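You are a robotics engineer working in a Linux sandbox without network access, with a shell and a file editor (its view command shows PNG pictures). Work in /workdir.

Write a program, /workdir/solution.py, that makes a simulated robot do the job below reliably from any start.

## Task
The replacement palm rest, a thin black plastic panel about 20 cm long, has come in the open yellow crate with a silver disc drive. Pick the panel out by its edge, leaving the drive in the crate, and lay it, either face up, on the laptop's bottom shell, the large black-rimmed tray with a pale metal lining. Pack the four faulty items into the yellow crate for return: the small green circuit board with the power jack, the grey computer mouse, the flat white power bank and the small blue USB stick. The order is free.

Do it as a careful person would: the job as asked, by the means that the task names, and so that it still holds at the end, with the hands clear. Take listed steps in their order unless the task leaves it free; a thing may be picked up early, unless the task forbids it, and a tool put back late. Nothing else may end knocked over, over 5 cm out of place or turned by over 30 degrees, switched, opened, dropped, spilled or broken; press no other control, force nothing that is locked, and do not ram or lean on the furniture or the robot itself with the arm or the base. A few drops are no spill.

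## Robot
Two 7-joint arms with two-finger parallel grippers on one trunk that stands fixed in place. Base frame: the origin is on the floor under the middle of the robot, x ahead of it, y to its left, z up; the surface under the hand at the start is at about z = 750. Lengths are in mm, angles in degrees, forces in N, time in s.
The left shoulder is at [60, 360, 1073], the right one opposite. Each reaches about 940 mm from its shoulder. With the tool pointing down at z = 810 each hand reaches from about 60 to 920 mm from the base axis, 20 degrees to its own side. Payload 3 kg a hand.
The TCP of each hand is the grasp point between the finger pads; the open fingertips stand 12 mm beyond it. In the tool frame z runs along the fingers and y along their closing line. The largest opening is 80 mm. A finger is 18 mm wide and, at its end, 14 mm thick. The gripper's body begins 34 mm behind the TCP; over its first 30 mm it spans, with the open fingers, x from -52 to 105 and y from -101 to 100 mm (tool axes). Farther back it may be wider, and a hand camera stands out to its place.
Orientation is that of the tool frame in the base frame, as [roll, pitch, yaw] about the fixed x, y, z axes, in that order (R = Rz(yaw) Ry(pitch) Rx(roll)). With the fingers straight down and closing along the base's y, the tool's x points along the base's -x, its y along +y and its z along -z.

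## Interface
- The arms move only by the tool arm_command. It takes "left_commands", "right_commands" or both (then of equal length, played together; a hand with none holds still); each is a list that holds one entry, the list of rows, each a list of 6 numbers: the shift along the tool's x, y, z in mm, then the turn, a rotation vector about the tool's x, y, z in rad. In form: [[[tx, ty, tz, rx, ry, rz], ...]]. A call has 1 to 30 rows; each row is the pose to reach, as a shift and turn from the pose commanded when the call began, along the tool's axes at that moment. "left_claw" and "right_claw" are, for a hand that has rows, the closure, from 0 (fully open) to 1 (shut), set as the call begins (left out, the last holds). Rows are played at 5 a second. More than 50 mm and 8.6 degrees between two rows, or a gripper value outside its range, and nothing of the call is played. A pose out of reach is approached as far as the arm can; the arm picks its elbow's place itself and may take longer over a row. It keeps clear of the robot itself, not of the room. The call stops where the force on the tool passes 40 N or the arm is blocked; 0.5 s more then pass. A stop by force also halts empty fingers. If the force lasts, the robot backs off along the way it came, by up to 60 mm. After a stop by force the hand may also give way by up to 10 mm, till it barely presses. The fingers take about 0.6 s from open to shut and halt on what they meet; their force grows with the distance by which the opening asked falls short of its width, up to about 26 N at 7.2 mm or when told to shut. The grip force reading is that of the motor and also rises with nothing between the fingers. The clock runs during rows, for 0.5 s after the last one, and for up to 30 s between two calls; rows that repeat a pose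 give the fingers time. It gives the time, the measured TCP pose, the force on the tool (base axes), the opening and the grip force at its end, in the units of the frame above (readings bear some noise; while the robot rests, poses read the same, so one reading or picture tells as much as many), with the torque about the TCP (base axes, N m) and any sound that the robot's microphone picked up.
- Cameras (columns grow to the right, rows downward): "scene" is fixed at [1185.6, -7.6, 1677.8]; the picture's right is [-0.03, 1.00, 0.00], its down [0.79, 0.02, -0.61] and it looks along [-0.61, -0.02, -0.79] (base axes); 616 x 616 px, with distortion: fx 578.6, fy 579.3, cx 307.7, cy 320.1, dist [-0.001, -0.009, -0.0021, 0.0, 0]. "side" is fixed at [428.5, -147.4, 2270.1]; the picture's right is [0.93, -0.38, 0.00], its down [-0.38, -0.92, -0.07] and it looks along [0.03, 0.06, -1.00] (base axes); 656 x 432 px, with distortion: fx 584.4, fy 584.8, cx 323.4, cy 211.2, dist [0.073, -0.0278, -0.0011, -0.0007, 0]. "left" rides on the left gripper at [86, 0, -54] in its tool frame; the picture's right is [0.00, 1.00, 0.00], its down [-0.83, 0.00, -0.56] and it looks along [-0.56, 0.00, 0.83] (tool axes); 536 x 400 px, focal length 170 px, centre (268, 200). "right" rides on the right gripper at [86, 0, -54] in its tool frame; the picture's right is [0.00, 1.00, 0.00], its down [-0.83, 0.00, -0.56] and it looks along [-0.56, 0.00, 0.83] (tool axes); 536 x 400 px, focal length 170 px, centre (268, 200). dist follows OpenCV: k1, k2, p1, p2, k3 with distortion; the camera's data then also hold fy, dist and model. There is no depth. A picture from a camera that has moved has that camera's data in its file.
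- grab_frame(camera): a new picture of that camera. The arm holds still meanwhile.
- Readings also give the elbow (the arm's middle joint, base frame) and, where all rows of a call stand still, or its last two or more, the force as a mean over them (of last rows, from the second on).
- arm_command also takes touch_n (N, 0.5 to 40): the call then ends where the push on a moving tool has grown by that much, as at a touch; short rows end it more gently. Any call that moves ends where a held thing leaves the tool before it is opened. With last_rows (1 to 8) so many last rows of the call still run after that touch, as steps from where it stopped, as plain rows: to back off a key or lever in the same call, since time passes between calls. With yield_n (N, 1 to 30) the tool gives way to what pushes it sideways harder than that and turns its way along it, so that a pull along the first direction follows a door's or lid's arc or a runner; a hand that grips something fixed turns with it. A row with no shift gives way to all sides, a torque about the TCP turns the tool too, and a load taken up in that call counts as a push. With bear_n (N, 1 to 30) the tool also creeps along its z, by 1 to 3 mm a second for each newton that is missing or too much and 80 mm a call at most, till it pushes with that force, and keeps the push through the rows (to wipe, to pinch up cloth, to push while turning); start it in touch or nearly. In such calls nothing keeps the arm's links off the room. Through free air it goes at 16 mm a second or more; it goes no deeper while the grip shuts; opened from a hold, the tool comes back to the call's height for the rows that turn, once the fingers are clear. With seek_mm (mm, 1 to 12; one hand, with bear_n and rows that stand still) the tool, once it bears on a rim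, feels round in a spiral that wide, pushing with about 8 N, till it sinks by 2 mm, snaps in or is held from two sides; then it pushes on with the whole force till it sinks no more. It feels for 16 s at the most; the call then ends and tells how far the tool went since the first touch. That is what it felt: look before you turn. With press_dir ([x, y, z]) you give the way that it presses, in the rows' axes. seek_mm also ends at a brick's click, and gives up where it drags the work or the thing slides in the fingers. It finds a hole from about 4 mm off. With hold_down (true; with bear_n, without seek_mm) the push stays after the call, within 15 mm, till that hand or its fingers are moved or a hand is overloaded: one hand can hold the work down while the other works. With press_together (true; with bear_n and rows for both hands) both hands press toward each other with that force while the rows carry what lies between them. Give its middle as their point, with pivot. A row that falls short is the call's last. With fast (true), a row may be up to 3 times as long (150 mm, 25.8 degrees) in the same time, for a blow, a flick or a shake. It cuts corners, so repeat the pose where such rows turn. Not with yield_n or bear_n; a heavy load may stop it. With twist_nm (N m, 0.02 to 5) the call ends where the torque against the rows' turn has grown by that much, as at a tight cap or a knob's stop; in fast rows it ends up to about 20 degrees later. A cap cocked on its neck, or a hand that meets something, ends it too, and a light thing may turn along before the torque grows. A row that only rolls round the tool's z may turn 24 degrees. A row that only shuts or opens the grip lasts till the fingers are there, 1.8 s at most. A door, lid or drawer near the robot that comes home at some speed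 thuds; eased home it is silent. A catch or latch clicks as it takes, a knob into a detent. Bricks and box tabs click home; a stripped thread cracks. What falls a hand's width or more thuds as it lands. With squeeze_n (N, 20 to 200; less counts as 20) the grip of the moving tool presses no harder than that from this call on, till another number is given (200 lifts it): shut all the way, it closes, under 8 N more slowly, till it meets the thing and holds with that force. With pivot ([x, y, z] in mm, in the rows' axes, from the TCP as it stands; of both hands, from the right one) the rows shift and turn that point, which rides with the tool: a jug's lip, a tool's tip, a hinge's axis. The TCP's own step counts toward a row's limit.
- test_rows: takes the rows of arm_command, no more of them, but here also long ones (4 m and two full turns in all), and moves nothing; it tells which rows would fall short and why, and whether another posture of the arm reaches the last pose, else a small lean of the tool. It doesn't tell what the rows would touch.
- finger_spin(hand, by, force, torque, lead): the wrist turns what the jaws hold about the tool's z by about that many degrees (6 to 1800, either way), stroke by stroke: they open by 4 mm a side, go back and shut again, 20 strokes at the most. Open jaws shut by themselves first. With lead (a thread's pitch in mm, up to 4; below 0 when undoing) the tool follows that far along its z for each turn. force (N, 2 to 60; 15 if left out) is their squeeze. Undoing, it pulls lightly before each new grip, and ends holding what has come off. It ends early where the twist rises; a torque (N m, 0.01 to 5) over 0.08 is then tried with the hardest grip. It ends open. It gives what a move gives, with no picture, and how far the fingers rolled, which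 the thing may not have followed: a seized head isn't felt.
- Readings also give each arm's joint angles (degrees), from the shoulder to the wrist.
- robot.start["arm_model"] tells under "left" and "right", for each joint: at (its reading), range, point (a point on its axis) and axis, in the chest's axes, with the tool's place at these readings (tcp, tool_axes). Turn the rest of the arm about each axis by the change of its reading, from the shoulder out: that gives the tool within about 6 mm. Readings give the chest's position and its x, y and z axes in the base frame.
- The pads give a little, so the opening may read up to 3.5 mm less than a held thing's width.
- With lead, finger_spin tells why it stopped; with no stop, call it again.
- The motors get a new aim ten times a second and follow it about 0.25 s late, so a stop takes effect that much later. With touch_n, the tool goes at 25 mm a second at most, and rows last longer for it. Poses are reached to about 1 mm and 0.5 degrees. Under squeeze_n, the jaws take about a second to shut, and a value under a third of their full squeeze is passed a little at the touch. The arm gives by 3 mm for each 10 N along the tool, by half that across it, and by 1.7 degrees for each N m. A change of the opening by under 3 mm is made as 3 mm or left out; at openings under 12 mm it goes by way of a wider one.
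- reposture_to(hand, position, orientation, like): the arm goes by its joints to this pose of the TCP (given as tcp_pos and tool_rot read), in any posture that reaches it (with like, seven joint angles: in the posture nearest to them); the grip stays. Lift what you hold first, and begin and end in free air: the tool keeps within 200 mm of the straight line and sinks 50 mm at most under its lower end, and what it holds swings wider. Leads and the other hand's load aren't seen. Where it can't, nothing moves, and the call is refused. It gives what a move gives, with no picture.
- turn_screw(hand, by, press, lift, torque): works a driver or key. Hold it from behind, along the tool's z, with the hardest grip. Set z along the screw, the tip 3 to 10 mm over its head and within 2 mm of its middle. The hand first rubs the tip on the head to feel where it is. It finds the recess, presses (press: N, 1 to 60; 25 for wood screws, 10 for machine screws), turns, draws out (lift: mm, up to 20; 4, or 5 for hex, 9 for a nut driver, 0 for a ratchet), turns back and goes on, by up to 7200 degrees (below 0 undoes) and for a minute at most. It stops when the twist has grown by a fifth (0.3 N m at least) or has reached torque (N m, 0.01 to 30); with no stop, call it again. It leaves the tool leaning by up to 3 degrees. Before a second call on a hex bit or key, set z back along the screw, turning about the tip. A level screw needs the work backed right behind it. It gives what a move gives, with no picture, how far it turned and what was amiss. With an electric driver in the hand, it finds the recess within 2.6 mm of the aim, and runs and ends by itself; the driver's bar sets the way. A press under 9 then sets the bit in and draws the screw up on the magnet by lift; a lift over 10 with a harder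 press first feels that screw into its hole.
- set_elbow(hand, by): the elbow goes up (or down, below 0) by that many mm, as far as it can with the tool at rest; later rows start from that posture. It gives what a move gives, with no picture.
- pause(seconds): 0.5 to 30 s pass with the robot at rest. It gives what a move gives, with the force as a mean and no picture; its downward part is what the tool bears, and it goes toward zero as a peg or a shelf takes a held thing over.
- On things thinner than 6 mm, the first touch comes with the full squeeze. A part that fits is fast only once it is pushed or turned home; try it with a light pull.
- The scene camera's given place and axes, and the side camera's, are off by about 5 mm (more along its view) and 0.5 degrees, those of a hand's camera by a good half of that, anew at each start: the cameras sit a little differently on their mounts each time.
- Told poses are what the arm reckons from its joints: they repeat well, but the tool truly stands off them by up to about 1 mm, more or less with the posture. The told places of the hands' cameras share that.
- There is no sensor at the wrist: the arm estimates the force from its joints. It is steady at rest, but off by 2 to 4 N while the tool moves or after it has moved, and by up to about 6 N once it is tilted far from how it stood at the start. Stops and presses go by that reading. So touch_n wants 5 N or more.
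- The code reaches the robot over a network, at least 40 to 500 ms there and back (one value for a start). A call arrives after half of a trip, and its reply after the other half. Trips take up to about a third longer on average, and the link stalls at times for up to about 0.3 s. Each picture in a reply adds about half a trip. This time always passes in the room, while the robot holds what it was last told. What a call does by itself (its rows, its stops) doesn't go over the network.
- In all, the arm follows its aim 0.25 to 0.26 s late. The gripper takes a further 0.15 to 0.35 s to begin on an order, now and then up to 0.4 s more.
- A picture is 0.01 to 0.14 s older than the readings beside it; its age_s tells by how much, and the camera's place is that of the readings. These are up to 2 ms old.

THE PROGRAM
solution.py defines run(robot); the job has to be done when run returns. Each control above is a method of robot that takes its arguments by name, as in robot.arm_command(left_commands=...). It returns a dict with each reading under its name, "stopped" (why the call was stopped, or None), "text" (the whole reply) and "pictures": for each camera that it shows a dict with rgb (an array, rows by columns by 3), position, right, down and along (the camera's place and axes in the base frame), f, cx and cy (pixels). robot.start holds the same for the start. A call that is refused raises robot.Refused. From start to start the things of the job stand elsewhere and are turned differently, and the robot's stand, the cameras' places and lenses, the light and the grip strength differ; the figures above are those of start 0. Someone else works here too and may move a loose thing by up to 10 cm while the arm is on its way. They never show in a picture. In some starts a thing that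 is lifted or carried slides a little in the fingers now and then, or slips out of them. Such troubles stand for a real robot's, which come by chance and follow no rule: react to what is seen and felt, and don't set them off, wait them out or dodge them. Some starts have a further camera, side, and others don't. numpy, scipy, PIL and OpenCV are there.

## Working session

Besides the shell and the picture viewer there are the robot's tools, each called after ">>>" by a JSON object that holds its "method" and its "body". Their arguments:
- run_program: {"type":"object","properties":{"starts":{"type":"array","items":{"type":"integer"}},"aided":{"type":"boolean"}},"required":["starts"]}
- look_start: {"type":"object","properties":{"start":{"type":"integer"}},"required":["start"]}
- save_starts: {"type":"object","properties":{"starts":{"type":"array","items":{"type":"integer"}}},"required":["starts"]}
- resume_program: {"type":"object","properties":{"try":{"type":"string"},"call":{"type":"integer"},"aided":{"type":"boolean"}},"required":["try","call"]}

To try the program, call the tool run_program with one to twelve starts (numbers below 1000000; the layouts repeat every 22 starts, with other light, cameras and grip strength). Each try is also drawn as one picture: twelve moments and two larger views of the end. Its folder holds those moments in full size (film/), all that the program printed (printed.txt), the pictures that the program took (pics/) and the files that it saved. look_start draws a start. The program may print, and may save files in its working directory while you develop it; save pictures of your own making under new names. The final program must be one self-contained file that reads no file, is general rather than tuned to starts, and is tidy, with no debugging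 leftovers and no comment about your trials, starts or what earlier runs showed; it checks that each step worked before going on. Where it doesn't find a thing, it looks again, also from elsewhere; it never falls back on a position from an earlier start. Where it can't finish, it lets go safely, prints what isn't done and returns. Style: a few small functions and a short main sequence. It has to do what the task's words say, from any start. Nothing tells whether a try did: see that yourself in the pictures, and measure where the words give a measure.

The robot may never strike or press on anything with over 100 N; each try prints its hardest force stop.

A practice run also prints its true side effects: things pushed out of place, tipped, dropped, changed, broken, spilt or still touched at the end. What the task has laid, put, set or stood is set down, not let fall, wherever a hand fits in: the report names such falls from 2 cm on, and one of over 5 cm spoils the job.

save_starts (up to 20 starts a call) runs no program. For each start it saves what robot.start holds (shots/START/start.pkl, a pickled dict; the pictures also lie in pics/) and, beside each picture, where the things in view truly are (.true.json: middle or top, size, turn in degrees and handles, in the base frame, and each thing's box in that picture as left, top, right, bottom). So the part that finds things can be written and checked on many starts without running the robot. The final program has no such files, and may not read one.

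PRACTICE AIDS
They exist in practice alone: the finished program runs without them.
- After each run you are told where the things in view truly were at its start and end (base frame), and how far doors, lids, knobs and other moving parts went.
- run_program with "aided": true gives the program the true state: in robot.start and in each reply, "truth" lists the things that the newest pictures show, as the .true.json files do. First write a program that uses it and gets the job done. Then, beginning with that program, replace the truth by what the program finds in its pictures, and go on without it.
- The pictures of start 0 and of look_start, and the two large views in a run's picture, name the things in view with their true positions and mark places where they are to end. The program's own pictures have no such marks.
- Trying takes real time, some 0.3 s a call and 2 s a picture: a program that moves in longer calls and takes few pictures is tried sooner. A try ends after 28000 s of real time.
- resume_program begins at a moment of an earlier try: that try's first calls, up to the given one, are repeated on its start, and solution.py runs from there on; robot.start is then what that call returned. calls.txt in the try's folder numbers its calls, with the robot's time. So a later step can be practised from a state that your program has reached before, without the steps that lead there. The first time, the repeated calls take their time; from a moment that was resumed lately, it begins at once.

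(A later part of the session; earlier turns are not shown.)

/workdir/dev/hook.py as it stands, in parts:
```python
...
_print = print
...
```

```bash
cd /workdir; cat src/e_arm.py; ls runs | tail -15; cat runs/051_start251/calls.txt | cut -c1-200 | sed -n 1,70p
```

```text
# ---------------------------------------------------------------- the arms

DOWN = spin(Y, 180)  # fingers down, closing along y, the camera toward -x
BENCH = block([-400, -1500, 600], [1500, 1500, TABLE])
LINK = [block([-55] * 3, [55] * 3)]
CLEAR, HOVER, HIGH, WRIST_REACH = 920, 980, 1120, 685


def hand(opening):
    """The gripper, its camera and the wrist as blocks in the tool's frame."""
    parts = [block([-22, -102, -60], [22, 102, -34]), block([-31, -102, -100], [31, 102, -50]), block([-45, -45, -290], [45, 45, -105]),
             block([-52, -20, -87], [0, 20, -45]), block([75, -20, -100], [110, 20, -50]),
             block([0, -15, -105], [52, 15, -83]), block([52, -15, -105], [75, 15, -75])]
    for side in (-1, 1):
        parts += [block([-9, side * opening / 2, -8], [9, side * (opening / 2 + 15), 12]),
                  block([-10, side * (opening / 2 + 4), -34], [10, side * (opening / 2 + 27), -8])]
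    return parts


class Chain:
    """The kinematics of one arm."""

    def __init__(self, start, name):
        model, chest = start['arm_model'][name], pose(start['chest position'], np.transpose(start['chest axes']))
        self.zero, (self.low, self.high) = np.array(model['at']), np.transpose(model['range'])
        self.points, self.axes = apply(chest, model['point']), unit(model['axis'] @ chest[:3, :3].T)
        self.tool = chest @ pose(model['tcp'], np.transpose(model['tool_axes']))
        self.side = side = np.sign(self.points[0, 1])
        self.robot = [block([-220, -30, 700], [-160, 40, 2000]), block([-20, -side * 290, 700], [130, -side * 430, 1000]),
                      block([-40, -side * 250, 1000], [160, -side * 470, 1450]), block([160, -side * 450, 1220], [450, -side * 700, 1600])]
        self.pedestal = block([-20, side * 280, 700], [140, side * 440, 1150])

    def forward(self, joints):
        """The tool's pose, and a point on each joint's axis and that axis."""
        links = pose(self.points) @ spin(self.axes, joints - self.zero) @ pose(-self.points)
        for j in range(1, 7):
            links[..., j, :, :] = links[..., j - 1, :, :] @ links[..., j, :, :]
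        points, axes = ((links[..., :3, :3] @ vectors[..., None])[..., 0] for vectors in (self.points, self.axes))
        return links[..., 6, :, :] @ self.tool, points + links[..., :3, 3], axes

    def lift(self, joints, rise):
        """The shift that takes the hand up by that much, and as far toward the shoulder as the arm's reach then demands."""
        points, rise = self.forward(joints)[1], np.maximum(rise, 0)
        arm = points[4] - points[1]
        beyond = (norm(arm[:2]) - np.sqrt(WRIST_REACH ** 2 - (arm[2] + rise) ** 2)).clip(0)
        return pose(np.multiply.outer(rise, Z) - np.multiply.outer(beyond, unit(arm * [1, 1, 0])))

    def step(self, joints, target, pull=0):
        """The least change of the joints toward a pose, with a pull away from their limits where the pose leaves it free."""
        tool, points, axes = self.forward(joints)
        turns = np.cross(tool[..., :3, :3], target[..., :3, :3], axis=-2).sum(-1) / 2
        error = np.degrees(np.concatenate([(target - tool)[..., :3, 3] / 300, turns], -1))[..., None]
        slopes = np.concatenate([np.cross(axes, tool[..., None, :3, 3] - points) / 300, axes], -1)
        jacobian = slopes.swapaxes(-1, -2)
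        drift = -pull * ((2 * joints - self.high - self.low) / (self.high - self.low))[..., None] ** 3
        change = drift + slopes @ np.linalg.solve(jacobian @ slopes + 1e-3 * np.eye(6), error - jacobian @ drift)
        return np.clip(joints + change[..., 0].clip(-30, 30), self.low, self.high)

    def postures(self, targets):
        """For each pose, several attempts at joint angles that reach it."""
        joints = self.zero + np.random.default_rng(0).uniform(-1, 1, (12, 7)) * [50, 30, 50, 15, 130, 60, 150]
        joints = joints.clip(self.low, self.high)
        for target in np.moveaxis(blend(self.forward(joints)[0], targets[:, None], 14), 2, 0):
            joints = self.step(joints + 0 * target[..., 0, :1], target, 8)
        return self.step(self.step(joints, targets[:, None]), targets[:, None])

    def strain(self, joints, paths, solids):
        """How awkward it is to follow each path from its joint angles, infinite if it can't be done; and the last angles."""
        track = []
        for target in paths.swapaxes(0, 1):
            joints = self.step(self.step(joints, target), target)
            track.append(joints)
        track = np.stack(track, 1)
        tools, points, axes = self.forward(track)
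        margin = np.minimum(track - self.low - [0, 0, 0, 15, 0, 42, 0], self.high - track).min((1, 2))
        able = (margin > 8) & (abs(tools - paths)[..., :3, :].max((1, 2, 3)) < 1)
        elbow, wrist, bulge = points[able, ::2, 3], points[able, ::2, 4], -70 * self.side * axes[able, ::2, 5]
        forearm = 0.75 * wrist + 0.25 * elbow
        links = pose(np.stack([wrist, wrist + bulge, forearm, forearm + bulge, 0.5 * (wrist + elbow), elbow], -2))
        room = np.full(len(paths), -1.0)
        room[able] = np.minimum.reduce([clearance(links, LINK, solids + self.robot).min((1, 2)),
                                        clearance(links[:, :, 0], LINK, [self.pedestal]).min(1),
                                        clearance(tools[able, ::2], hand(80), self.robot + [self.pedestal]).min(1)])
        travel = abs(np.diff(track, axis=1)).max(2)
        cost = 0.5 * (28 - margin).clip(0) + 0.3 * (50 - room) + 0.02 * travel.sum(1) + (travel - 14).clip(0).sum(1)
        cost += 0.03 * (1250 - points[:, :, 3, 2].min(1)).clip(0) + 0.2 * (abs(track[..., 2]).max(1) - 60).clip(0)
        return np.where(room > 10, cost, np.inf), joints


class Arm:
    """One arm of the robot, with its gripper and its camera."""

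    def __init__(self, robot, name):
        self.robot, self.name, self.state = robot, name, robot.start
        self.chain, self.mount = Chain(robot.start, name), np.zeros(6)
        self.side, self.other, self.way_back, self.claw, self.doubt = self.chain.side, None, None, 80, 0

    def reading(self, key):
        return np.array(self.state[f'{self.name}_{key}'])

    @property
    def pose(self):
        return pose(self.reading('tcp_pos'), Rotation.from_euler('xyz', self.reading('tool_rot'), degrees=True).as_matrix())

    @property
    def width(self):
        return float(self.reading('gripper_width'))

    def command(self, poses, claw=None, **options):
        if claw is not None:
            self.claw, options[f'{self.name}_claw'] = claw, 1 - claw / 80
        rows = offset(self.pose, poses) * np.repeat([1, np.radians(1)], 3)
        self.state = self.robot.arm_command(**{f'{self.name}_commands': [rows.tolist()]}, **options)

    def follow(self, keys, step=35, angle=7, **options):
        """Move through the poses; it is a setback to be stopped or to fall short."""
        path = path_through([self.pose, *keys], step, angle)[1:]
        for poses in np.array_split(path, 1 + len(path) // 25):
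            self.command(poses, **options)
            if self.state['stopped']:
                kind = Slip if 'left the tool' in self.state['stopped'] else Setback
                raise kind(f"the {self.name} arm was stopped: {self.state['stopped']}")
            if np.any(abs(offset(self.pose, poses[-1])) > [8, 8, 8, 4, 4, 4]):
                raise Setback(f'the {self.name} arm fell short')

    def nearest(self, path):
        return norm(offset(path, self.pose), axis=1).argmin()

    def feel(self, keys):
        """Move gently through the poses; tells whether the hand touched something, twice in one place."""
        path, stops = path_through([self.pose, *keys], 8, 3), []
        while len(stops) < 2 or len(stops) < 6 and norm(offset(*stops[-2:])) > 2.5:
            try:
                self.follow(path[min(self.nearest(path) + 1, len(path) - 1):], 12, 5, touch_n=6)
                return False
            except Setback:
                if 'as was asked' not in (self.state['stopped'] or ''):
                    raise
                stops.append(self.pose)
        return True

    def grip(self, opening):
        """Open or shut the fingers to that width; gives the width that they come to."""
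        self.command(np.array([self.pose] * 6), claw=opening)
        return self.width

    def lifted(self, height):
        return self.chain.lift(self.reading('joint angles'), height - self.pose[2, 3]) @ self.pose

    def ratings(self, paths, solids):
        """For each path: the cost of the arm's best way to it and along it, and the posture to take, if it needs a new one."""
        count, joints = len(paths), self.reading('joint angles')
        top = self.lifted(paths[:, 0, 2, 3])
        ways = np.concatenate([blend(self.pose, top, 8), blend(top, paths[:, 0], 24)], 1)
        detour, arrivals = self.chain.strain(np.tile(joints, (count, 1)), ways, [])
        postures = np.concatenate([arrivals[:, None], self.chain.postures(paths[:, 0])], 1)
        cost = np.c_[0.3 * detour, 8 + 0.03 * abs(postures[:, 1:] - joints).max(2)]
        able = np.isfinite(cost) & (abs(self.chain.forward(postures)[0] - paths[:, :1]).max((2, 3)) < 1)
        cost[~able] = np.inf
        cost[able] += self.chain.strain(postures[able], paths[np.nonzero(able)[0]], solids)[0]
        return [(row.min(), options[row.argmin()] if row.argmin() else None) for row, options in zip(cost, postures)]

    def travel(self, target, posture):
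        """Go high over the bench to a pose: straight, or by way of a new posture."""
        high = target if posture is None else self.chain.lift(posture, max(70, HIGH - target[2, 3])) @ target
        if high[2, 3] > self.pose[2, 3] + 3:
            self.follow([self.lifted(high[2, 3])])
        if posture is not None:
            angles = Rotation.from_matrix(high[:3, :3]).as_euler('xyz', degrees=True)
            try:
                self.state = self.robot.reposture_to(hand=self.name, position=high[:3, 3].tolist(), orientation=angles.tolist(), like=posture.tolist())
            except self.robot.Refused as refusal:
                raise Setback(f'the {self.name} arm has no way: {refusal}')
        self.follow([target])

    def park(self):
        rest = shift(330, self.side * 570, 1240) @ DOWN
        if norm(offset(self.pose, rest)) > 10:
            self.travel(rest, self.ratings(rest[None, None], [])[0][1])

    def let_go(self):
        """Set down whatever the hand holds, back along its way or else straight below, and draw the hand clear."""
        holding = self.claw < 80 and self.grip(self.claw) > self.claw + 4
        if holding:
            back = [shift(z=TABLE + 15 - self.pose[2, 3]) @ self.pose] if self.way_back is None else self.way_back[self.nearest(self.way_back):]
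            with contextlib.suppress(Setback):
                self.follow([self.pose, *back[:-1]], 25)
                self.feel(back[-1:])
            self.grip(min(self.width + 16, 80))
        if holding or self.pose[2, 3] < CLEAR:
            self.follow([self.pose @ shift(z=-15), raised(self.pose @ shift(z=-15), CLEAR)], 20)
        if self.claw < 80:
            self.grip(80)

    def picture(self):
        return self.robot.grab_frame(camera=self.name)['pictures'][self.name]

    def view(self, shade=1):
        return View(self.picture(), self.mount, shade)


def evened(paths):
    """Paths of different lengths as one array, each held at its end."""
    length = max(map(len, paths))
    return np.array([path[np.arange(length).clip(0, len(path) - 1)] for path in paths])


def best_ways(arms, paths, costs, solids, sequel=None):
    """The paths that one of the arms can follow, as (cost, number of the path, arm), the best first;
    sequel gives the cost of what that arm then has to do."""
    ways, order = [], [n for n in np.argsort(costs) if np.isfinite(costs[n])]
    while order and not (ways and ways[0][0] < costs[order[0]] + 8):
        batch, order = order[:24], order[24:]
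        for arm in arms:
            ratings = arm.ratings(evened([paths[n] for n in batch]), solids)
            ways += [(costs[n] + cost + (sequel(arm, n) if sequel else 0), n, arm) for n, (cost, _) in zip(batch, ratings) if np.isfinite(cost)]
        ways = sorted((way for way in ways if np.isfinite(way[0])), key=lambda way: way[0])
    return ways


def approach(arms, paths, costs, solids, sequel=None):
    """Bring an arm to the beginning of the best path that it can follow; gives the arm and the number of the path."""
    costs = costs + arms[0].doubt * np.random.default_rng(arms[0].doubt).random(len(costs))
    for _, n, arm in best_ways(arms, paths, costs, solids, sequel)[:6]:
        arm.other.park()
        try:
            arm.travel(paths[n][0], arm.ratings(paths[n][None], solids)[0][1])
            if np.isfinite(arm.chain.strain(arm.reading('joint angles')[None], paths[n][None], solids)[0][0]):
                return arm, n
        except Setback:
            if arm.state['stopped']:
                raise
    raise NoWay('no arm can get there')


def viewpoints(target, distance, elevation, azimuth):
    """Tool poses whose camera looks at the target from that distance, that far down and in that direction."""
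    aim = pose(target) @ spin(Z, azimuth) @ spin(Y, np.asarray(elevation) - 56.0) @ DOWN
    return aim @ pose(-distance * np.array([-0.56, 0, 0.83]) - [86, 0, -54])


def aim(arm, target, distance, elevation, azimuth):
    """Point the arm's camera at the target, as nearly in the given way as the arm can."""
    more, aside = combinations([0, -10, 8, -20, -28], [0, -20, 20, -45, 45])
    poses = raised(viewpoints(target, distance, elevation + more, azimuth + aside), 990)
    approach([arm], poses[:, None], 0.6 * abs(more) + 0.4 * abs(aside), [BENCH])
049_start61
049_start63
050_start237
051_start244
051_start245
051_start246
051_start247
051_start248
051_start249
051_start250
051_start251
051_start252
051_start253
051_start254
051_start255
1 1.3 s arm_command
2 4.6 s arm_command
3 6.3 s arm_command
4 6.5 s grab_frame
5 9.0 s arm_command
6 9.2 s grab_frame
7 10.4 s arm_command
8 12.5 s arm_command
9 12.7 s grab_frame
10 14.7 s arm_command
11 18.5 s arm_command
12 21.0 s arm_command
13 21.3 s grab_frame
14 23.7 s arm_command
15 23.9 s grab_frame
16 25.2 s arm_command
17 27.4 s arm_command
18 27.8 s grab_frame
19 36.1 s arm_command
20 36.3 s grab_frame
21 37.4 s arm_command
22 39.9 s arm_command
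23 40.1 s grab_frame
24 42.6 s arm_command
25 42.8 s grab_frame
26 44.7 s arm_command
27 48.2 s arm_command
28 53.1 s arm_command
29 53.3 s grab_frame
30 54.4 s arm_command
31 56.9 s arm_command
32 57.0 s grab_frame
33 59.7 s arm_command
34 59.9 s grab_frame
35 91.0 s arm_command
36 95.5 s arm_command
37 98.3 s arm_command
38 100.4 s arm_command
39 103.9 s arm_command
40 106.2 s arm_command
41 111.4 s arm_command
42 116.6 s arm_command
43 121.8 s arm_command
44 127.1 s arm_command
45 128.2 s arm_command
46 131.6 s arm_command
47 133.5 s arm_command
48 136.4 s arm_command
49 137.4 s arm_command
50 141.2 s arm_command
51 145.3 s arm_command
52 149.4 s arm_command
53 151.2 s arm_command
54 152.6 s arm_command
55 152.8 s grab_frame
56 155.6 s arm_command
57 160.1 s arm_command
58 164.2 s arm_command
59 164.5 s grab_frame
60 165.6 s arm_command
61 168.1 s arm_command
62 168.3 s grab_frame
63 170.9 s arm_command
64 171.1 s grab_frame
65 173.6 s arm_command
66 173.8 s grab_frame
67 176.8 s arm_command
68 180.5 s arm_command
69 184.2 s arm_command
70 184.4 s grab_frame
```

```bash
cd /workdir; cat mk; ls dev; ls runs/051_start251 runs/051_start251/film; cat runs/051_start251/printed.txt; cat dev/x_after.py; grep -n "DRIVE\b" src/*.py | head -20
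```

```text
#!/bin/bash
cd /workdir; cat "$@" > solution.py
d.py
ds.py
e1.py
e2.py
ends.py
env.py
expA.py
expB.py
fits.pkl
hook.py
lg
lib0.py
mont.py
mounts.pkl
n_shift.py
off.py
pn
rv.py
slides.py
slips.py
slips2.py
t1.py
t10.py
t11.py
t12.py
t13.py
t14.py
t15.py
t16.py
t17.py
t18.py
t19.py
t2.py
t20.py
t21.py
t22.py
t23.py
t24.py
t25.py
t26.py
t27.py
t28.py
t3.py
t30.py
t31.py
t32.py
t4.py
t40.py
t41.py
t42.py
t43.py
t44.py
t45.py
t46.py
t5.py
t50.py
t51.py
t52.py
t53.py
t54.py
t6.py
t6.txt
t7.py
t8.py
t9.py
tab.py
vis.py
x_after.py
x_drive.py
x_drop.py
x_hold.py
x_relay.py
x_stand.py
runs/051_start251:
calls.txt
film
film.png
pics
printed.txt
solution.py

runs/051_start251/film:
00_0s.png
01_19s.png
02_43s.png
03_91s.png
04_111s.png
05_141s.png
06_171s.png
07_201s.png
08_239s.png
09_297s.png
10_353s.png
11_394s.png
Setback: the circuit board has moved

def run(robot):
    robot = _Rob(robot)
    arms, scene = [Arm(robot, 'left'), Arm(robot, 'right')], Scene()
    arms[0].other, arms[1].other = arms[::-1]
    for arm in arms: arm.park()
    robot.start = dict(robot.start, pictures={h: robot.grab_frame(camera=h)['pictures'][h] for h in ('left', 'right')})
    attempt(survey, arms, scene); scene.panel_taken = True
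    _print(_tr('palm rest'))
    print(attempt(move_panel, arms, scene))
    for arm in arms: arm.park()
src/d_flat.py:27:DRIVE = Shape('drive', 128, 126, 13, 1, 13, 0.3, lambda v: ~v.dark & ~v.yellow)
src/f_panel.py:113:    load = [] if scene.drive is None else [DRIVE.solid(scene.drive)]
src/h_main.py:22:    place, score = find_shape(views, DRIVE, scene.crate, (260, 300), lambda points: scene.outside(points) & (points[..., 0] < 560))
src/h_main.py:23:    if score > 1.7 * DRIVE.sure:
src/h_main.py:24:        scene.places[DRIVE] = place
src/h_main.py:75:    place, score = find_shape(views, DRIVE, upper_face(panel), (50, 50), angles=range(0, 90, 3))
src/h_main.py:76:    scene.panel, scene.drive = panel, place if score > DRIVE.sure else None
src/h_main.py:178:    if not see_packed(arms, scene, DRIVE):
```

```bash
cd /workdir; cat > dev/x_noop.py <<'E'

def run(robot):
    o = robot.grab_frame(camera='scene')
    for t in o['truth']:
        if 'drive' in t['name'] or 'disc' in t['name'] or t['name'] in ('palm rest', 'parts bin'): _print(t)
    _print({k: v for k, v in o.items() if 'tcp' in k or 'rot' in k})
E
./mk src/*.py dev/hook.py dev/x_noop.py
```

```text
(no output)
```

>>> {"method": "resume_program", "body": {"try": "051_start251", "call": 43, "aided": true}}

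```text
start 251: the program ran to its end; ended at 122 s after 1 calls; force stops 0; side effects: palm rest is still touched; picture: runs/052_start251/film.png
truly, at the start (base frame, mm): palm rest middle [460.0, -50.0, 881.0], turned -180.0 degrees; laptop bottom shell middle [831.0, -17.0, 775.0], turned 90.0 degrees; power bank middle [441.0, 454.0, 757.0], turned -85.0 degrees; parts bin middle [445.0, -106.0, 812.0], turned -177.0 degrees; power jack board middle [398.0, 216.0, 757.0], turned -152.0 degrees; computer mouse middle [436.0, -336.0, 769.0], turned 24.0 degrees; usb stick middle [486.0, 163.0, 754.0], turned 20.0 degrees; disc drive tray middle [452.0, -69.0, 889.0], slid to 0.0 (shut 0.0, open 95.0); disc drive middle [456.0, -58.0, 890.0], turned -173.0 degrees
truly, at the end (base frame, mm): palm rest middle [451.0, -88.0, 847.0], turned 93.0 degrees; laptop bottom shell middle [831.0, -17.0, 775.0], turned 90.0 degrees; power bank middle [441.0, 454.0, 757.0], turned -85.0 degrees; parts bin middle [440.0, -106.0, 812.0], turned -176.0 degrees; power jack board middle [398.0, 216.0, 757.0], turned -152.0 degrees; computer mouse middle [436.0, -336.0, 769.0], turned 24.0 degrees; usb stick middle [486.0, 163.0, 754.0], turned 20.0 degrees; disc drive middle [416.0, -96.0, 815.0], turned 94.0 degrees; disc drive tray middle [409.0, -91.0, 803.0], slid to 3.3 (shut 0.0, open 95.0); laptop display middle [846.0, -31.0, 758.0], turned 90.0 degrees; tweezers middle [658.0, 256.0, 754.0], turned 90.0 degrees; tweezers leg middle [652.0, 253.0, 754.0], turned to -0.0 degrees (shut 0.0, open 6.0); soldering iron cord middle [832.0, -277.0, 777.0]
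truly, parts that move: disc drive tray slides from 0 (shut) to 95 (open) mm: 0 at the start, 0 to 3.3 on the way, 3.3 at the end; tweezers leg turns from 0 (shut) to 6 (open) degrees: -0 at the start, -0 to -0 on the way, -0 at the end; bit case lid turns from 0 (shut) to 180 (open) degrees: 180 at the start, 180 to 180 on the way, 180 at the end
{'name': 'palm rest', 'centre': [451.0, -88.0, 846.0], 'size': [178.0, 204.0, 13.0], 'yaw': 93.0, 'tilt': 56, 'foot_top_z': [757.0, 935.0]}
{'name': 'parts bin', 'centre': [440.0, -106.0, 812.0], 'size': [150.0, 235.0, 125.0], 'yaw': -176.0, 'tilt': 0, 'foot_top_z': [750.0, 875.0], 'handles': [[432.0, 8.0, 815.0]]}
{'name': 'disc drive', 'centre': [416.0, -96.0, 815.0], 'size': [128.0, 126.0, 13.0], 'yaw': 94.0, 'tilt': 54, 'foot_top_z': [760.0, 870.0]}
{'name': 'disc drive tray', 'centre': [409.0, -91.0, 803.0], 'handles': [[375.0, -99.0, 759.0]], 'moves': 'slides', 'axis': [-0.58, -0.04, -0.81], 'now': 3.3, 'shut_open': [0.0, 95.0]}
{}
```

View /workdir/runs/052_start251/film.png

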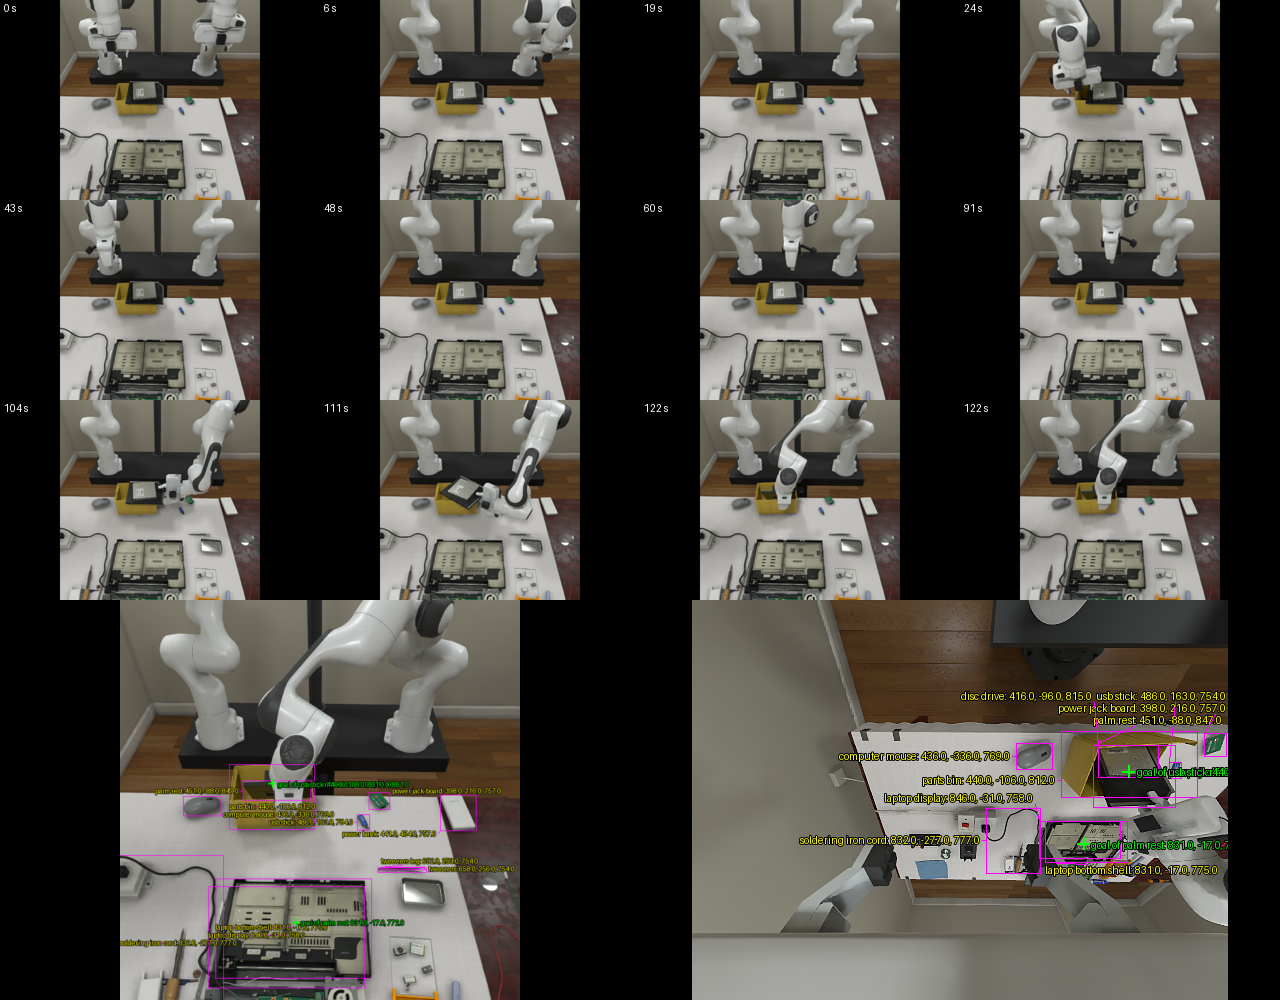

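```bash
cd /workdir; ls runs/052_start251 runs/052_start251/*/
```

```text
runs/052_start251:
calls.txt
film
film.png
log.txt
pics
printed.txt
solution.py

runs/052_start251/film/:
00_0s.png
01_6s.png
02_19s.png
03_24s.png
04_43s.png
05_48s.png
06_60s.png
07_91s.png
08_104s.png
09_111s.png
10_122s.png
11_122s.png

runs/052_start251/pics/:
059_scene.json
059_scene.png
```

```bash
cd /workdir; cat dev/env.py; grep -l "panel_paths\|panel_routes" dev/*.py; cat dev/tab.py; cat dev/t5[0-4].py | head -150; nproc
```

```text
import sys,time,pickle,glob
from ds import data,T,sheet,boxsegs
import os
for f in sorted(glob.glob('/workdir/src/*.py')): exec(compile(open(f).read(),f,'exec'))
np.set_printoptions(precision=2,suppress=True,linewidth=200)
HANDS=("left","right"); inverse=inv
def views(D):
    m={h:camera_mount([v for v in D['views'] if v['hand']==h][:4]) for h in HANDS}
    V=[]
    for v in D['views']:
        w=View(v,m[v['hand']]); w.tag=v['tag']; w.hand=v['hand']; w.raw=v['rgb']; V.append(w)
    return V
def draw(v,items,c,r=100,s=3):
    u=v.project(np.asarray(c,float)).round(); M=np.array([[s,0,-(u[0]-r)*s],[0,s,-(u[1]-r)*s]],float)
    im=cv2.warpAffine(np.clip(v.rgb*210,0,255).astype(np.uint8),M,(2*r*s,2*r*s),flags=cv2.INTER_CUBIC)
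    for pts,col in items:
        p=(v.project(pts)-u+r)*s; h=cv2.convexHull(p.astype(np.float32))
        cv2.polylines(im,[(h*16).astype(np.int32)],True,col,1,cv2.LINE_AA,4)
    return im
def shellT(t): return pose([*t['laptop bottom shell']['centre'][:2],785],turn(Z,90))
dev/t12.py
dev/t13.py
dev/t15.py
dev/t16.py
dev/t17.py
dev/t25.py
import json,glob,pickle,sys
import numpy as np
def truth(s):
    T={}
    for f in glob.glob(f'/workdir/shots/{s}/pics/*.true.json'):
        for t in json.load(open(f))['things']: T.setdefault(t['name'],t)
    return T
if __name__=='__main__':
  for n in ['parts bin','palm rest','disc drive','laptop bottom shell','power bank','power jack board','computer mouse','usb stick']:
    print(n)
    for s in range(24):
        t=truth(s).get(n)
        print('  ',s,t and (t['centre'],t['size'],t['yaw'],t['tilt'],t['foot_top_z']))
import sys; sys.path.insert(0,'/workdir/dev')
from env import *
from PIL import Image
D=pickle.load(open('/workdir/runs/047_start237/stand.pkl','rb'))
for spot,m,pics in D['sets']:
    V=[View(p,m) for p in pics]
    for spread,tilts in ((150,(35,90)),(150,(0,90)),(60,(0,90))):
        t=time.time(); P,s=find_fallen_panel(V,D['crate'],spot[:2],spread,tilts)
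        print(spot,spread,tilts,apply(P,6.5*Z),P[:3,2],round(s,1),round(time.time()-t,1))
import sys; sys.path.insert(0,'/workdir/dev')
import os; os.environ['OMP_NUM_THREADS']='1'; os.environ['OPENBLAS_NUM_THREADS']='1'
from rv import *
from multiprocessing import Pool
new_resting=resting_poses
src=open('/tmp/src_045/c_find.py').read()
G=dict(globals()); exec(src[src.index('def resting_poses'):src.index('def fit_panel')],G); old_resting=G['resting_poses']
def job(run):
    global resting_poses
    cv2.setNumThreads(1)
    names=sorted(os.path.basename(f)[:-4] for f in glob.glob(f'/workdir/runs/{run}/pics/*.png') if 'left' in f or 'right' in f)
    pic=lambda n: {'rgb':cv2.imread(f'/workdir/runs/{run}/pics/{n}.png')[:,:,::-1]}
    M={h:camera_mount([pic(n) for n in [n for n in names if h in n][:4]]) for h in ('left','right')}
    names=[n for n in names if not n.startswith('000')]
    rv=lambda n: rview(run,n,M[n.split('_')[1]])
    V=[rv(n) for n in names[6:12]]
    cr,_=find_crate(V)
    find_panel.__globals__['resting_poses']=old_resting; P,s=find_panel(V,cr)
    if abs(P[2,2])<0.99:
        V=[rv(n) for n in names[6:14]]; P,s=find_panel(V,cr)
    find_panel.__globals__['resting_poses']=new_resting; Q,t=find_panel(V,cr)
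    return run,apply(P,6.5*Z).round(),round(s,1),round(t,1),offset(P,Q).round(1)
runs=sorted(os.path.basename(r) for r in glob.glob('/workdir/runs/04[56]_start*')+glob.glob('/workdir/runs/037_start*')+glob.glob('/workdir/runs/040_start*'))
with Pool(2) as p:
    for r in p.imap(job,runs): print(*r,flush=True)
import sys; sys.path.insert(0,'/workdir/dev')
from rv import *
def names(run): return [n for n in sorted(os.path.basename(f)[:-4] for f in glob.glob(f'/workdir/runs/{run}/pics/*.png')) if ('left' in n or 'right' in n) and not n.startswith('000')]
for run in sorted(os.path.basename(os.path.dirname(f)) for f in glob.glob('/workdir/runs/0[234]*/log.txt')):
    L=open(f'/workdir/runs/{run}/log.txt').read().split('\n')
    hits=[l for l in L if 'find_fallen_panel' in l][:2]
    for l in hits:
        try:
            n=int(re.findall(r"'pic', (\d+)",l)[0]); est=np.array(re.findall(r'-?\d+\.\d*',l.split('find_fallen_panel')[1])[:7],float)
            c=[k for k in L[:L.index(l)] if 'find_crate' in k][-1]; c=np.array(re.findall(r'-?\d+\.\d*',c.split('find_crate')[1])[:6],float)
            cr=pose(c[:3],turn(Z,c[5]))
            V=[rview(run,k) for k in names(run)[n-3:n]]
        except Exception as e: print(run,'skip',repr(e)); continue
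        print(run,'old',est[:3],est[6],l.split('),')[-2][-40:])
        for spread,tilts in ((60,(0,35)),(60,(0,90)),(150,(0,90))):
            P,s=find_fallen_panel(V,cr,est[:2]+[15,-10],spread,tilts); print('    ',spread,tilts,apply(P,6.5*Z).round(1),P[2,2].round(2),round(s,1))
import sys; sys.path.insert(0,'/workdir/dev')
from rv import *
def names(run): return [n for n in sorted(os.path.basename(f)[:-4] for f in glob.glob(f'/workdir/runs/{run}/pics/*.png')) if ('left' in n or 'right' in n) and not n.startswith('000')]
run='048_start237'; N=names(run); print(len(N))
cr=pose([374,-60,750],turn(Z,25.5))
TRUE=pose([557,-64.9,838.9],Rotation.from_euler('xyz',[-179.5,-88.7,168.6],degrees=True).as_matrix())@shift(z=-6.5)
ims=[]
for n,spot in ((21,(553,-62)),(24,(553,138)),(27,(553,-262)),(49,(556,-64))):
    V=[rview(run,k) for k in N[n-3:n]]
    layers=[np.dstack([view.black, ~view.black, 0.5 * ~view.black, crate_depth(cr, view)]) * view.clear[..., None] for view in V]
    images, depths = [np.dstack([view.clear, np.sqrt(view.rgb)]) for view in V], [np.float32(layer[..., 3]) for layer in layers]
    T,s=fit_edges(V,images,depths,functools.partial(panel_edges,PANEL_WINDOW),TRUE,range(6))
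    P,t=find_fallen_panel(V,cr,spot)
    print(n,'true',round(s,1),'found',apply(P,6.5*Z).round(),round(t,1))
    for v in V:
        im=np.clip(v.rgb*200,0,255).astype(np.uint8); im[v.black]=im[v.black]//2+np.uint8([0,0,100])
        for Q,col in ((TRUE,(0,255,0)),(P,(255,0,0))):
            h=cv2.convexHull(v.project(apply(Q,PANEL_CORNERS)).astype(np.float32)); cv2.polylines(im,[h.astype(np.int32)],True,col,1)
        ims.append(im[:320,60:476])
sheet(ims[:9],'a',3)
import sys; sys.path.insert(0,'/workdir/dev')
import os; os.environ['OMP_NUM_THREADS']='1'; os.environ['OPENBLAS_NUM_THREADS']='1'
from rv import *
from multiprocessing import Pool
def names(run): return [n for n in sorted(os.path.basename(f)[:-4] for f in glob.glob(f'/workdir/runs/{run}/pics/*.png')) if ('left' in n or 'right' in n) and not n.startswith('000')]
cases=[]
cr=pose([374,-60,750],turn(Z,25.5)); N=names('048_start237')
for n,spot in ((21,(553,-62)),(24,(553,138)),(27,(553,-262)),(49,(556,-64))):
    cases.append((f'048/{n}',[rview('048_start237',k) for k in N[n-3:n]],cr,spot,np.array([555,-64,839])))
D=pickle.load(open('/workdir/runs/047_start237/stand.pkl','rb'))
for i,(spot,m,pics) in enumerate(D['sets']): cases.append((f'047/{i}',[View(p,m) for p in pics],cr,spot[:2],np.array([555,-64,839])))
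for run in sorted(os.path.basename(os.path.dirname(f)) for f in glob.glob('/workdir/runs/0[234]*/log.txt')):
    if run[:3] in ('047','048'): continue
    L=open(f'/workdir/runs/{run}/log.txt').read().split('\n')
    for l in [l for l in L if 'find_fallen_panel' in l][:1]:
        n=int(re.findall(r"'pic', (\d+)",l)[0]); est=np.array(re.findall(r'-?\d+\.\d*',l.split('find_fallen_panel')[1]),float)
        c=[k for k in L[:L.index(l)] if 'find_crate' in k][-1]; c=np.array(re.findall(r'-?\d+\.\d*',c.split('find_crate')[1])[:6],float)
        cases.append((run,[rview(run,k) for k in names(run)[n-3:n]],pose(c[:3],turn(Z,c[5])),est[7:9]+[15,-10],est[7:10]))
FACE=grid([-60,60],[-75,-25,25,60],[5]).reshape(-1,3)
def variant(views,crate,spot,seed,mode,count=24000):
    random = np.random.default_rng(seed)
    places = pose(random.uniform([-150, -150, TABLE], [150, 150, TABLE + 45], (count, 3)) + [*spot, 0])
    poses = places @ tilted_poses(random, random.uniform(0, 360, count), random.uniform(0, 90, count))
    masks=[view.black if mode==0 else view.black|view.dark if mode==1 else view.black|(view.dark&(view.light<0.3)) for view in views]
    layers = [np.dstack([m, ~m, 0.5 * ~m, crate_depth(crate, view)]) * view.clear[..., None] for view,m in zip(views,masks)]
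    def merit(fit):
        dark,pale=np.sum([view.sample(layer[...,:2],apply(fit[0],FACE)) for view,layer in zip(views,layers)],(0,1))
        return fit[1]*dark/(dark+pale+1e-9)
    fit=fit_panel(views, layers, poses, PANEL_WINDOW, merit)
    return fit[0],fit[1],merit(fit)
def job(i):
    cv2.setNumThreads(1)
    name,V,cr,spot,true=cases[i]; out=name.ljust(13)
    for mode in (0,1,2):
        out+=' |'
        for seed in range(4):
            P,s,m=variant(V,cr,spot,seed,mode); e=norm(apply(P,6.5*Z)-true)
            out+=' %s%2.0f/%2.0f'%(' ' if e<5 else '~' if e<15 else 'X',s,m)
    return out
for i in range(int(sys.argv[1]),len(cases),2): print(job(i),flush=True)
2
```

```bash
cd /workdir; cat src/a_geom.py; sed -n 1,60p src/c_find.py
```

```text
"""Lay the palm rest on the laptop shell and pack the four faulty items into the crate.

Lengths are in mm and angles in degrees, in the robot's base frame unless stated otherwise.
A pose is a 4 x 4 matrix; the geometry works on single poses and on arrays of them alike.
"""
import contextlib
import functools
import itertools
from dataclasses import dataclass, field, replace

import cv2
import numpy as np
from numpy.linalg import inv, norm
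from scipy import ndimage
from scipy.spatial.transform import Rotation

X, Y, Z = np.eye(3)
TABLE = 750.0


class Setback(Exception):
    """A step did not work."""


class NoWay(Setback):
    """Neither arm can do a step as things stand."""


class Slip(Setback):
    """A thing has left the fingers."""


# ---------------------------------------------------------------- geometry

def unit(v):
    return v / norm(v, axis=-1, keepdims=True)


def grid(*axes):
    return np.stack(np.meshgrid(*axes, indexing='ij'), -1).astype(float)


def combinations(*axes):
    """All combinations of the given values, as one array for each of them."""
    return grid(*axes).reshape(-1, len(axes)).T


def turn(axis, angle):
    vectors = np.radians(angle)[..., None] * axis
    return Rotation.from_rotvec(vectors.reshape(-1, 3)).as_matrix().reshape(*vectors.shape, 3)


def pose(position=(0, 0, 0), axes=np.eye(3)):
    T = np.zeros((*np.broadcast_shapes(np.shape(position)[:-1], np.shape(axes)[:-2]), 4, 4))
    T[..., :3, :3], T[..., :3, 3], T[..., 3, 3] = axes, position, 1
    return T


def shift(x=0, y=0, z=0):
    return pose(np.stack(np.broadcast_arrays(x, y, z), -1))


def spin(axis, angle):
    return pose(axes=turn(axis, angle))


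def raised(T, height):
    """The pose moved straight up to that height, unless it is there already."""
    return shift(z=np.maximum(height - T[..., 2, 3], 0)) @ T


def apply(T, points):
    points = np.asarray(points, float)
    return points @ T[..., :3, :3].swapaxes(-1, -2) + (T[:3, 3] if T.ndim == 2 else T[..., None, :3, 3])


def nudge(step):
    """The pose of a shift and a rotation vector, six numbers in mm and degrees."""
    return pose(step[..., :3], turn(step[..., 3:], 1))


def offset(A, B):
    """The shift and rotation vector that lead from A to B, in A's axes."""
    D = inv(A) @ B
    turns = Rotation.from_matrix(D[..., :3, :3].reshape(-1, 3, 3)).as_rotvec(degrees=True)
    return np.concatenate([D[..., :3, 3], turns.reshape(D.shape[:-2] + (3,))], -1)


def blend(A, B, count):
    """That many even steps from A to B, along a new axis."""
    return A[..., None, :, :] @ nudge(offset(A, B)[..., None, :] * np.arange(1, count + 1)[:, None] / count)


def path_through(keys, step, angle):
    """The poses on the way through the key poses, at most step mm and angle degrees apart."""
    legs = [keys[0][None]]
    for A, B in zip(keys, keys[1:]):
        legs.append(blend(A, B, int(max(norm(offset(A, B).reshape(2, 3), axis=1) / [step, angle])) + 1))
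    return np.concatenate(legs)


def block(low, high, frame=np.eye(4)):
    """A solid between two corners in a frame: the pose of its middle, and its half sizes."""
    return frame @ pose(np.add(low, high) / 2), abs(np.subtract(high, low)) / 2


def clearance(poses, parts, solids):
    """For each pose of a body made of blocks along its axes, its least gap to the solids (by separating axes)."""
    middles, halves = np.array([T[:3, 3] for T, _ in parts]), np.array([half for _, half in parts])
    back, least = inv(poses), np.full(poses.shape[:-2], 50.0)
    for T, half in solids:
        beyond = abs(apply(inv(T), poses[..., :3, 3])) - half
        near = norm(beyond.clip(0), axis=-1) < norm(abs(middles) + halves, axis=1).max() + least
        local = back[near] @ T
        sides = local[:, :3, :3].swapaxes(1, 2)
        crossed = np.cross(np.eye(3)[:, None], sides[:, None]).reshape(-1, 9, 3)
        axes = unit(np.concatenate([0 * sides + np.eye(3), sides, crossed], 1) + 1e-9)
        gaps = abs(axes @ (local[:, :3, 3:] - middles.T)) - abs(axes) @ halves.T - abs(axes @ local[:, :3, :3]) @ half[:, None]
        least[near] = np.minimum(least[near], gaps.max(1).min(1))
    return least

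# ---------------------------------------------------------------- finding the crate and the panel

# Crate axes: x across, y toward the back wall, origin under its middle on the bench.
CRATE_X, CRATE_Y, CRATE_RIM, CRATE_FRONT, CRATE_FLOOR = 75.0, 117.5, 125.0, 66.0, 4.0
CRATE_CORNERS = np.vstack([grid([-71.5, 71.5], [-115, 115], [0]).reshape(-1, 3),
                           grid([-73.5, 73.5], [-116.3, 116.3], [CRATE_RIM]).reshape(-1, 3)])
CRATE_INSIDE = 70.5
CRATE_SHADE = np.array([0.86, 0.84, 0.8])
CRATE_WALLS = [([CRATE_INSIDE, -CRATE_Y, 0], [CRATE_X, CRATE_Y, CRATE_RIM]), ([-CRATE_INSIDE, -CRATE_Y, 0], [-CRATE_X, CRATE_Y, CRATE_RIM]),
               ([-CRATE_X, 109, 0], [CRATE_X, CRATE_Y, CRATE_RIM]), ([-CRATE_X, -CRATE_Y, 0], [CRATE_X, -113, CRATE_FRONT + 8])]
# Panel axes: origin in the middle of the plain face; the other face has lips along -x and +y.
PANEL_X, PANEL_Y, PANEL_THICK, PANEL_LIP = 88.5, 101.3, 9.0, 13.0
PANEL_OUTLINE = np.array([[PANEL_X, -PANEL_Y], [PANEL_X, PANEL_Y], [-46, PANEL_Y], [-PANEL_X, 70], [-PANEL_X, -PANEL_Y]])
PANEL_CORNERS = np.vstack([np.c_[PANEL_OUTLINE, [0] * 5], np.c_[PANEL_OUTLINE, [PANEL_THICK] + [PANEL_LIP] * 4]])
PANEL = [block([-PANEL_X, -PANEL_Y, 0], [PANEL_X, 70, PANEL_THICK]), block([-46, 70, 0], [PANEL_X, PANEL_Y, PANEL_THICK]),
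         block([-67, 70, 0], [-46, 86, PANEL_THICK])]
PANEL_LIP_EDGES = np.array([[[85, 94.5, 12], [-45, 94.5, 12]], [[-77.5, 30, 12], [-77.5, -100, 12]]])
PANEL_WINDOW = np.array([[37, -35, 5], [37, 13, 5], [-27, 13, 5], [-27, -35, 5]])[[[0, 1], [1, 2], [2, 3], [3, 0]]]


def border(start, end, outward, count, width=0):
    """Points along an edge, each with the way out of the body and the width of a strip of other colour inside it."""
    return np.c_[np.linspace(start, end, count), np.tile([*unit(np.array(outward, float)), width], (count, 1))]


def crate_depth(crate, view):
    """For each pixel, the depth at which its ray first meets a wall of the crate."""
    start, rays = apply(inv(crate), view.eye), view.rays @ crate[:3, :3]
    depth = np.full(rays.shape[:2], 1e4)
    for axis, place, top in ((0, -CRATE_X, CRATE_RIM), (0, CRATE_X, CRATE_RIM), (1, CRATE_Y, CRATE_RIM), (1, -CRATE_Y, CRATE_FRONT)):
        far = (place - start[axis]) / (rays[..., axis] + 1e-9)
        hit = start + far[..., None] * rays
        meets = (far > 0) & (abs(hit[..., 1 - axis]) < (CRATE_Y, CRATE_X)[axis]) & (abs(hit[..., 2] - top / 2) < top / 2)
        depth = np.where(meets, np.minimum(far, depth), depth)
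    return depth


def border_scores(views, layers, borders, places, turns, reach):
    """For many poses, how well a body's colour lies just inside its borders and the background just outside."""
    axes = turns.as_matrix().transpose(0, 2, 1)
    inner, outer = (places[:, None] + (borders[:, :3] + borders[:, 3:6] * step) @ axes for step in (-reach - borders[:, 6:], reach))
    scores = 0
    for view, layer in zip(views, layers):
        body, _, gap, depth = view.sample(layer, inner).transpose(2, 0, 1)
        seen = (inner - view.eye) @ view.pose[:3, 2] < depth
        scores = scores + (seen * (body * view.sample(layer[..., 1], outer) - gap)).mean(1) / len(views)
    lowest = (places[:, 2:] + axes[..., 2] @ borders[:, :3].T).min(1)
    return scores - 0.01 * np.maximum(TABLE - 2 - lowest, 0)


def likely_poses(views, layers, borders, poses, spread, tribes=6, start=1.0):
    """Breed the best of many guessed poses, in several tribes; gives each tribe's best, the very best first."""
    random, layers = np.random.default_rng(0), [np.float32(layer) for layer in layers]
    places, turns = poses[:, :3, 3], Rotation.from_matrix(poses[:, :3, :3])
    for scale in np.geomspace(start, 0.12, int(12 * start)):
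        scores = border_scores(views, layers, borders, places, turns, 2 + 22 * scale).reshape(tribes, -1)
        best = np.argsort(-scores)[:, :int(5 + 20 * scale)] + np.arange(tribes)[:, None] * scores.shape[1]
        found = [pose(places[i], turns[i].as_matrix()) for i in best[np.argsort(-scores.max(1)), 0]]
        parents = best[:, np.arange(250) % best.shape[1]].ravel()
```

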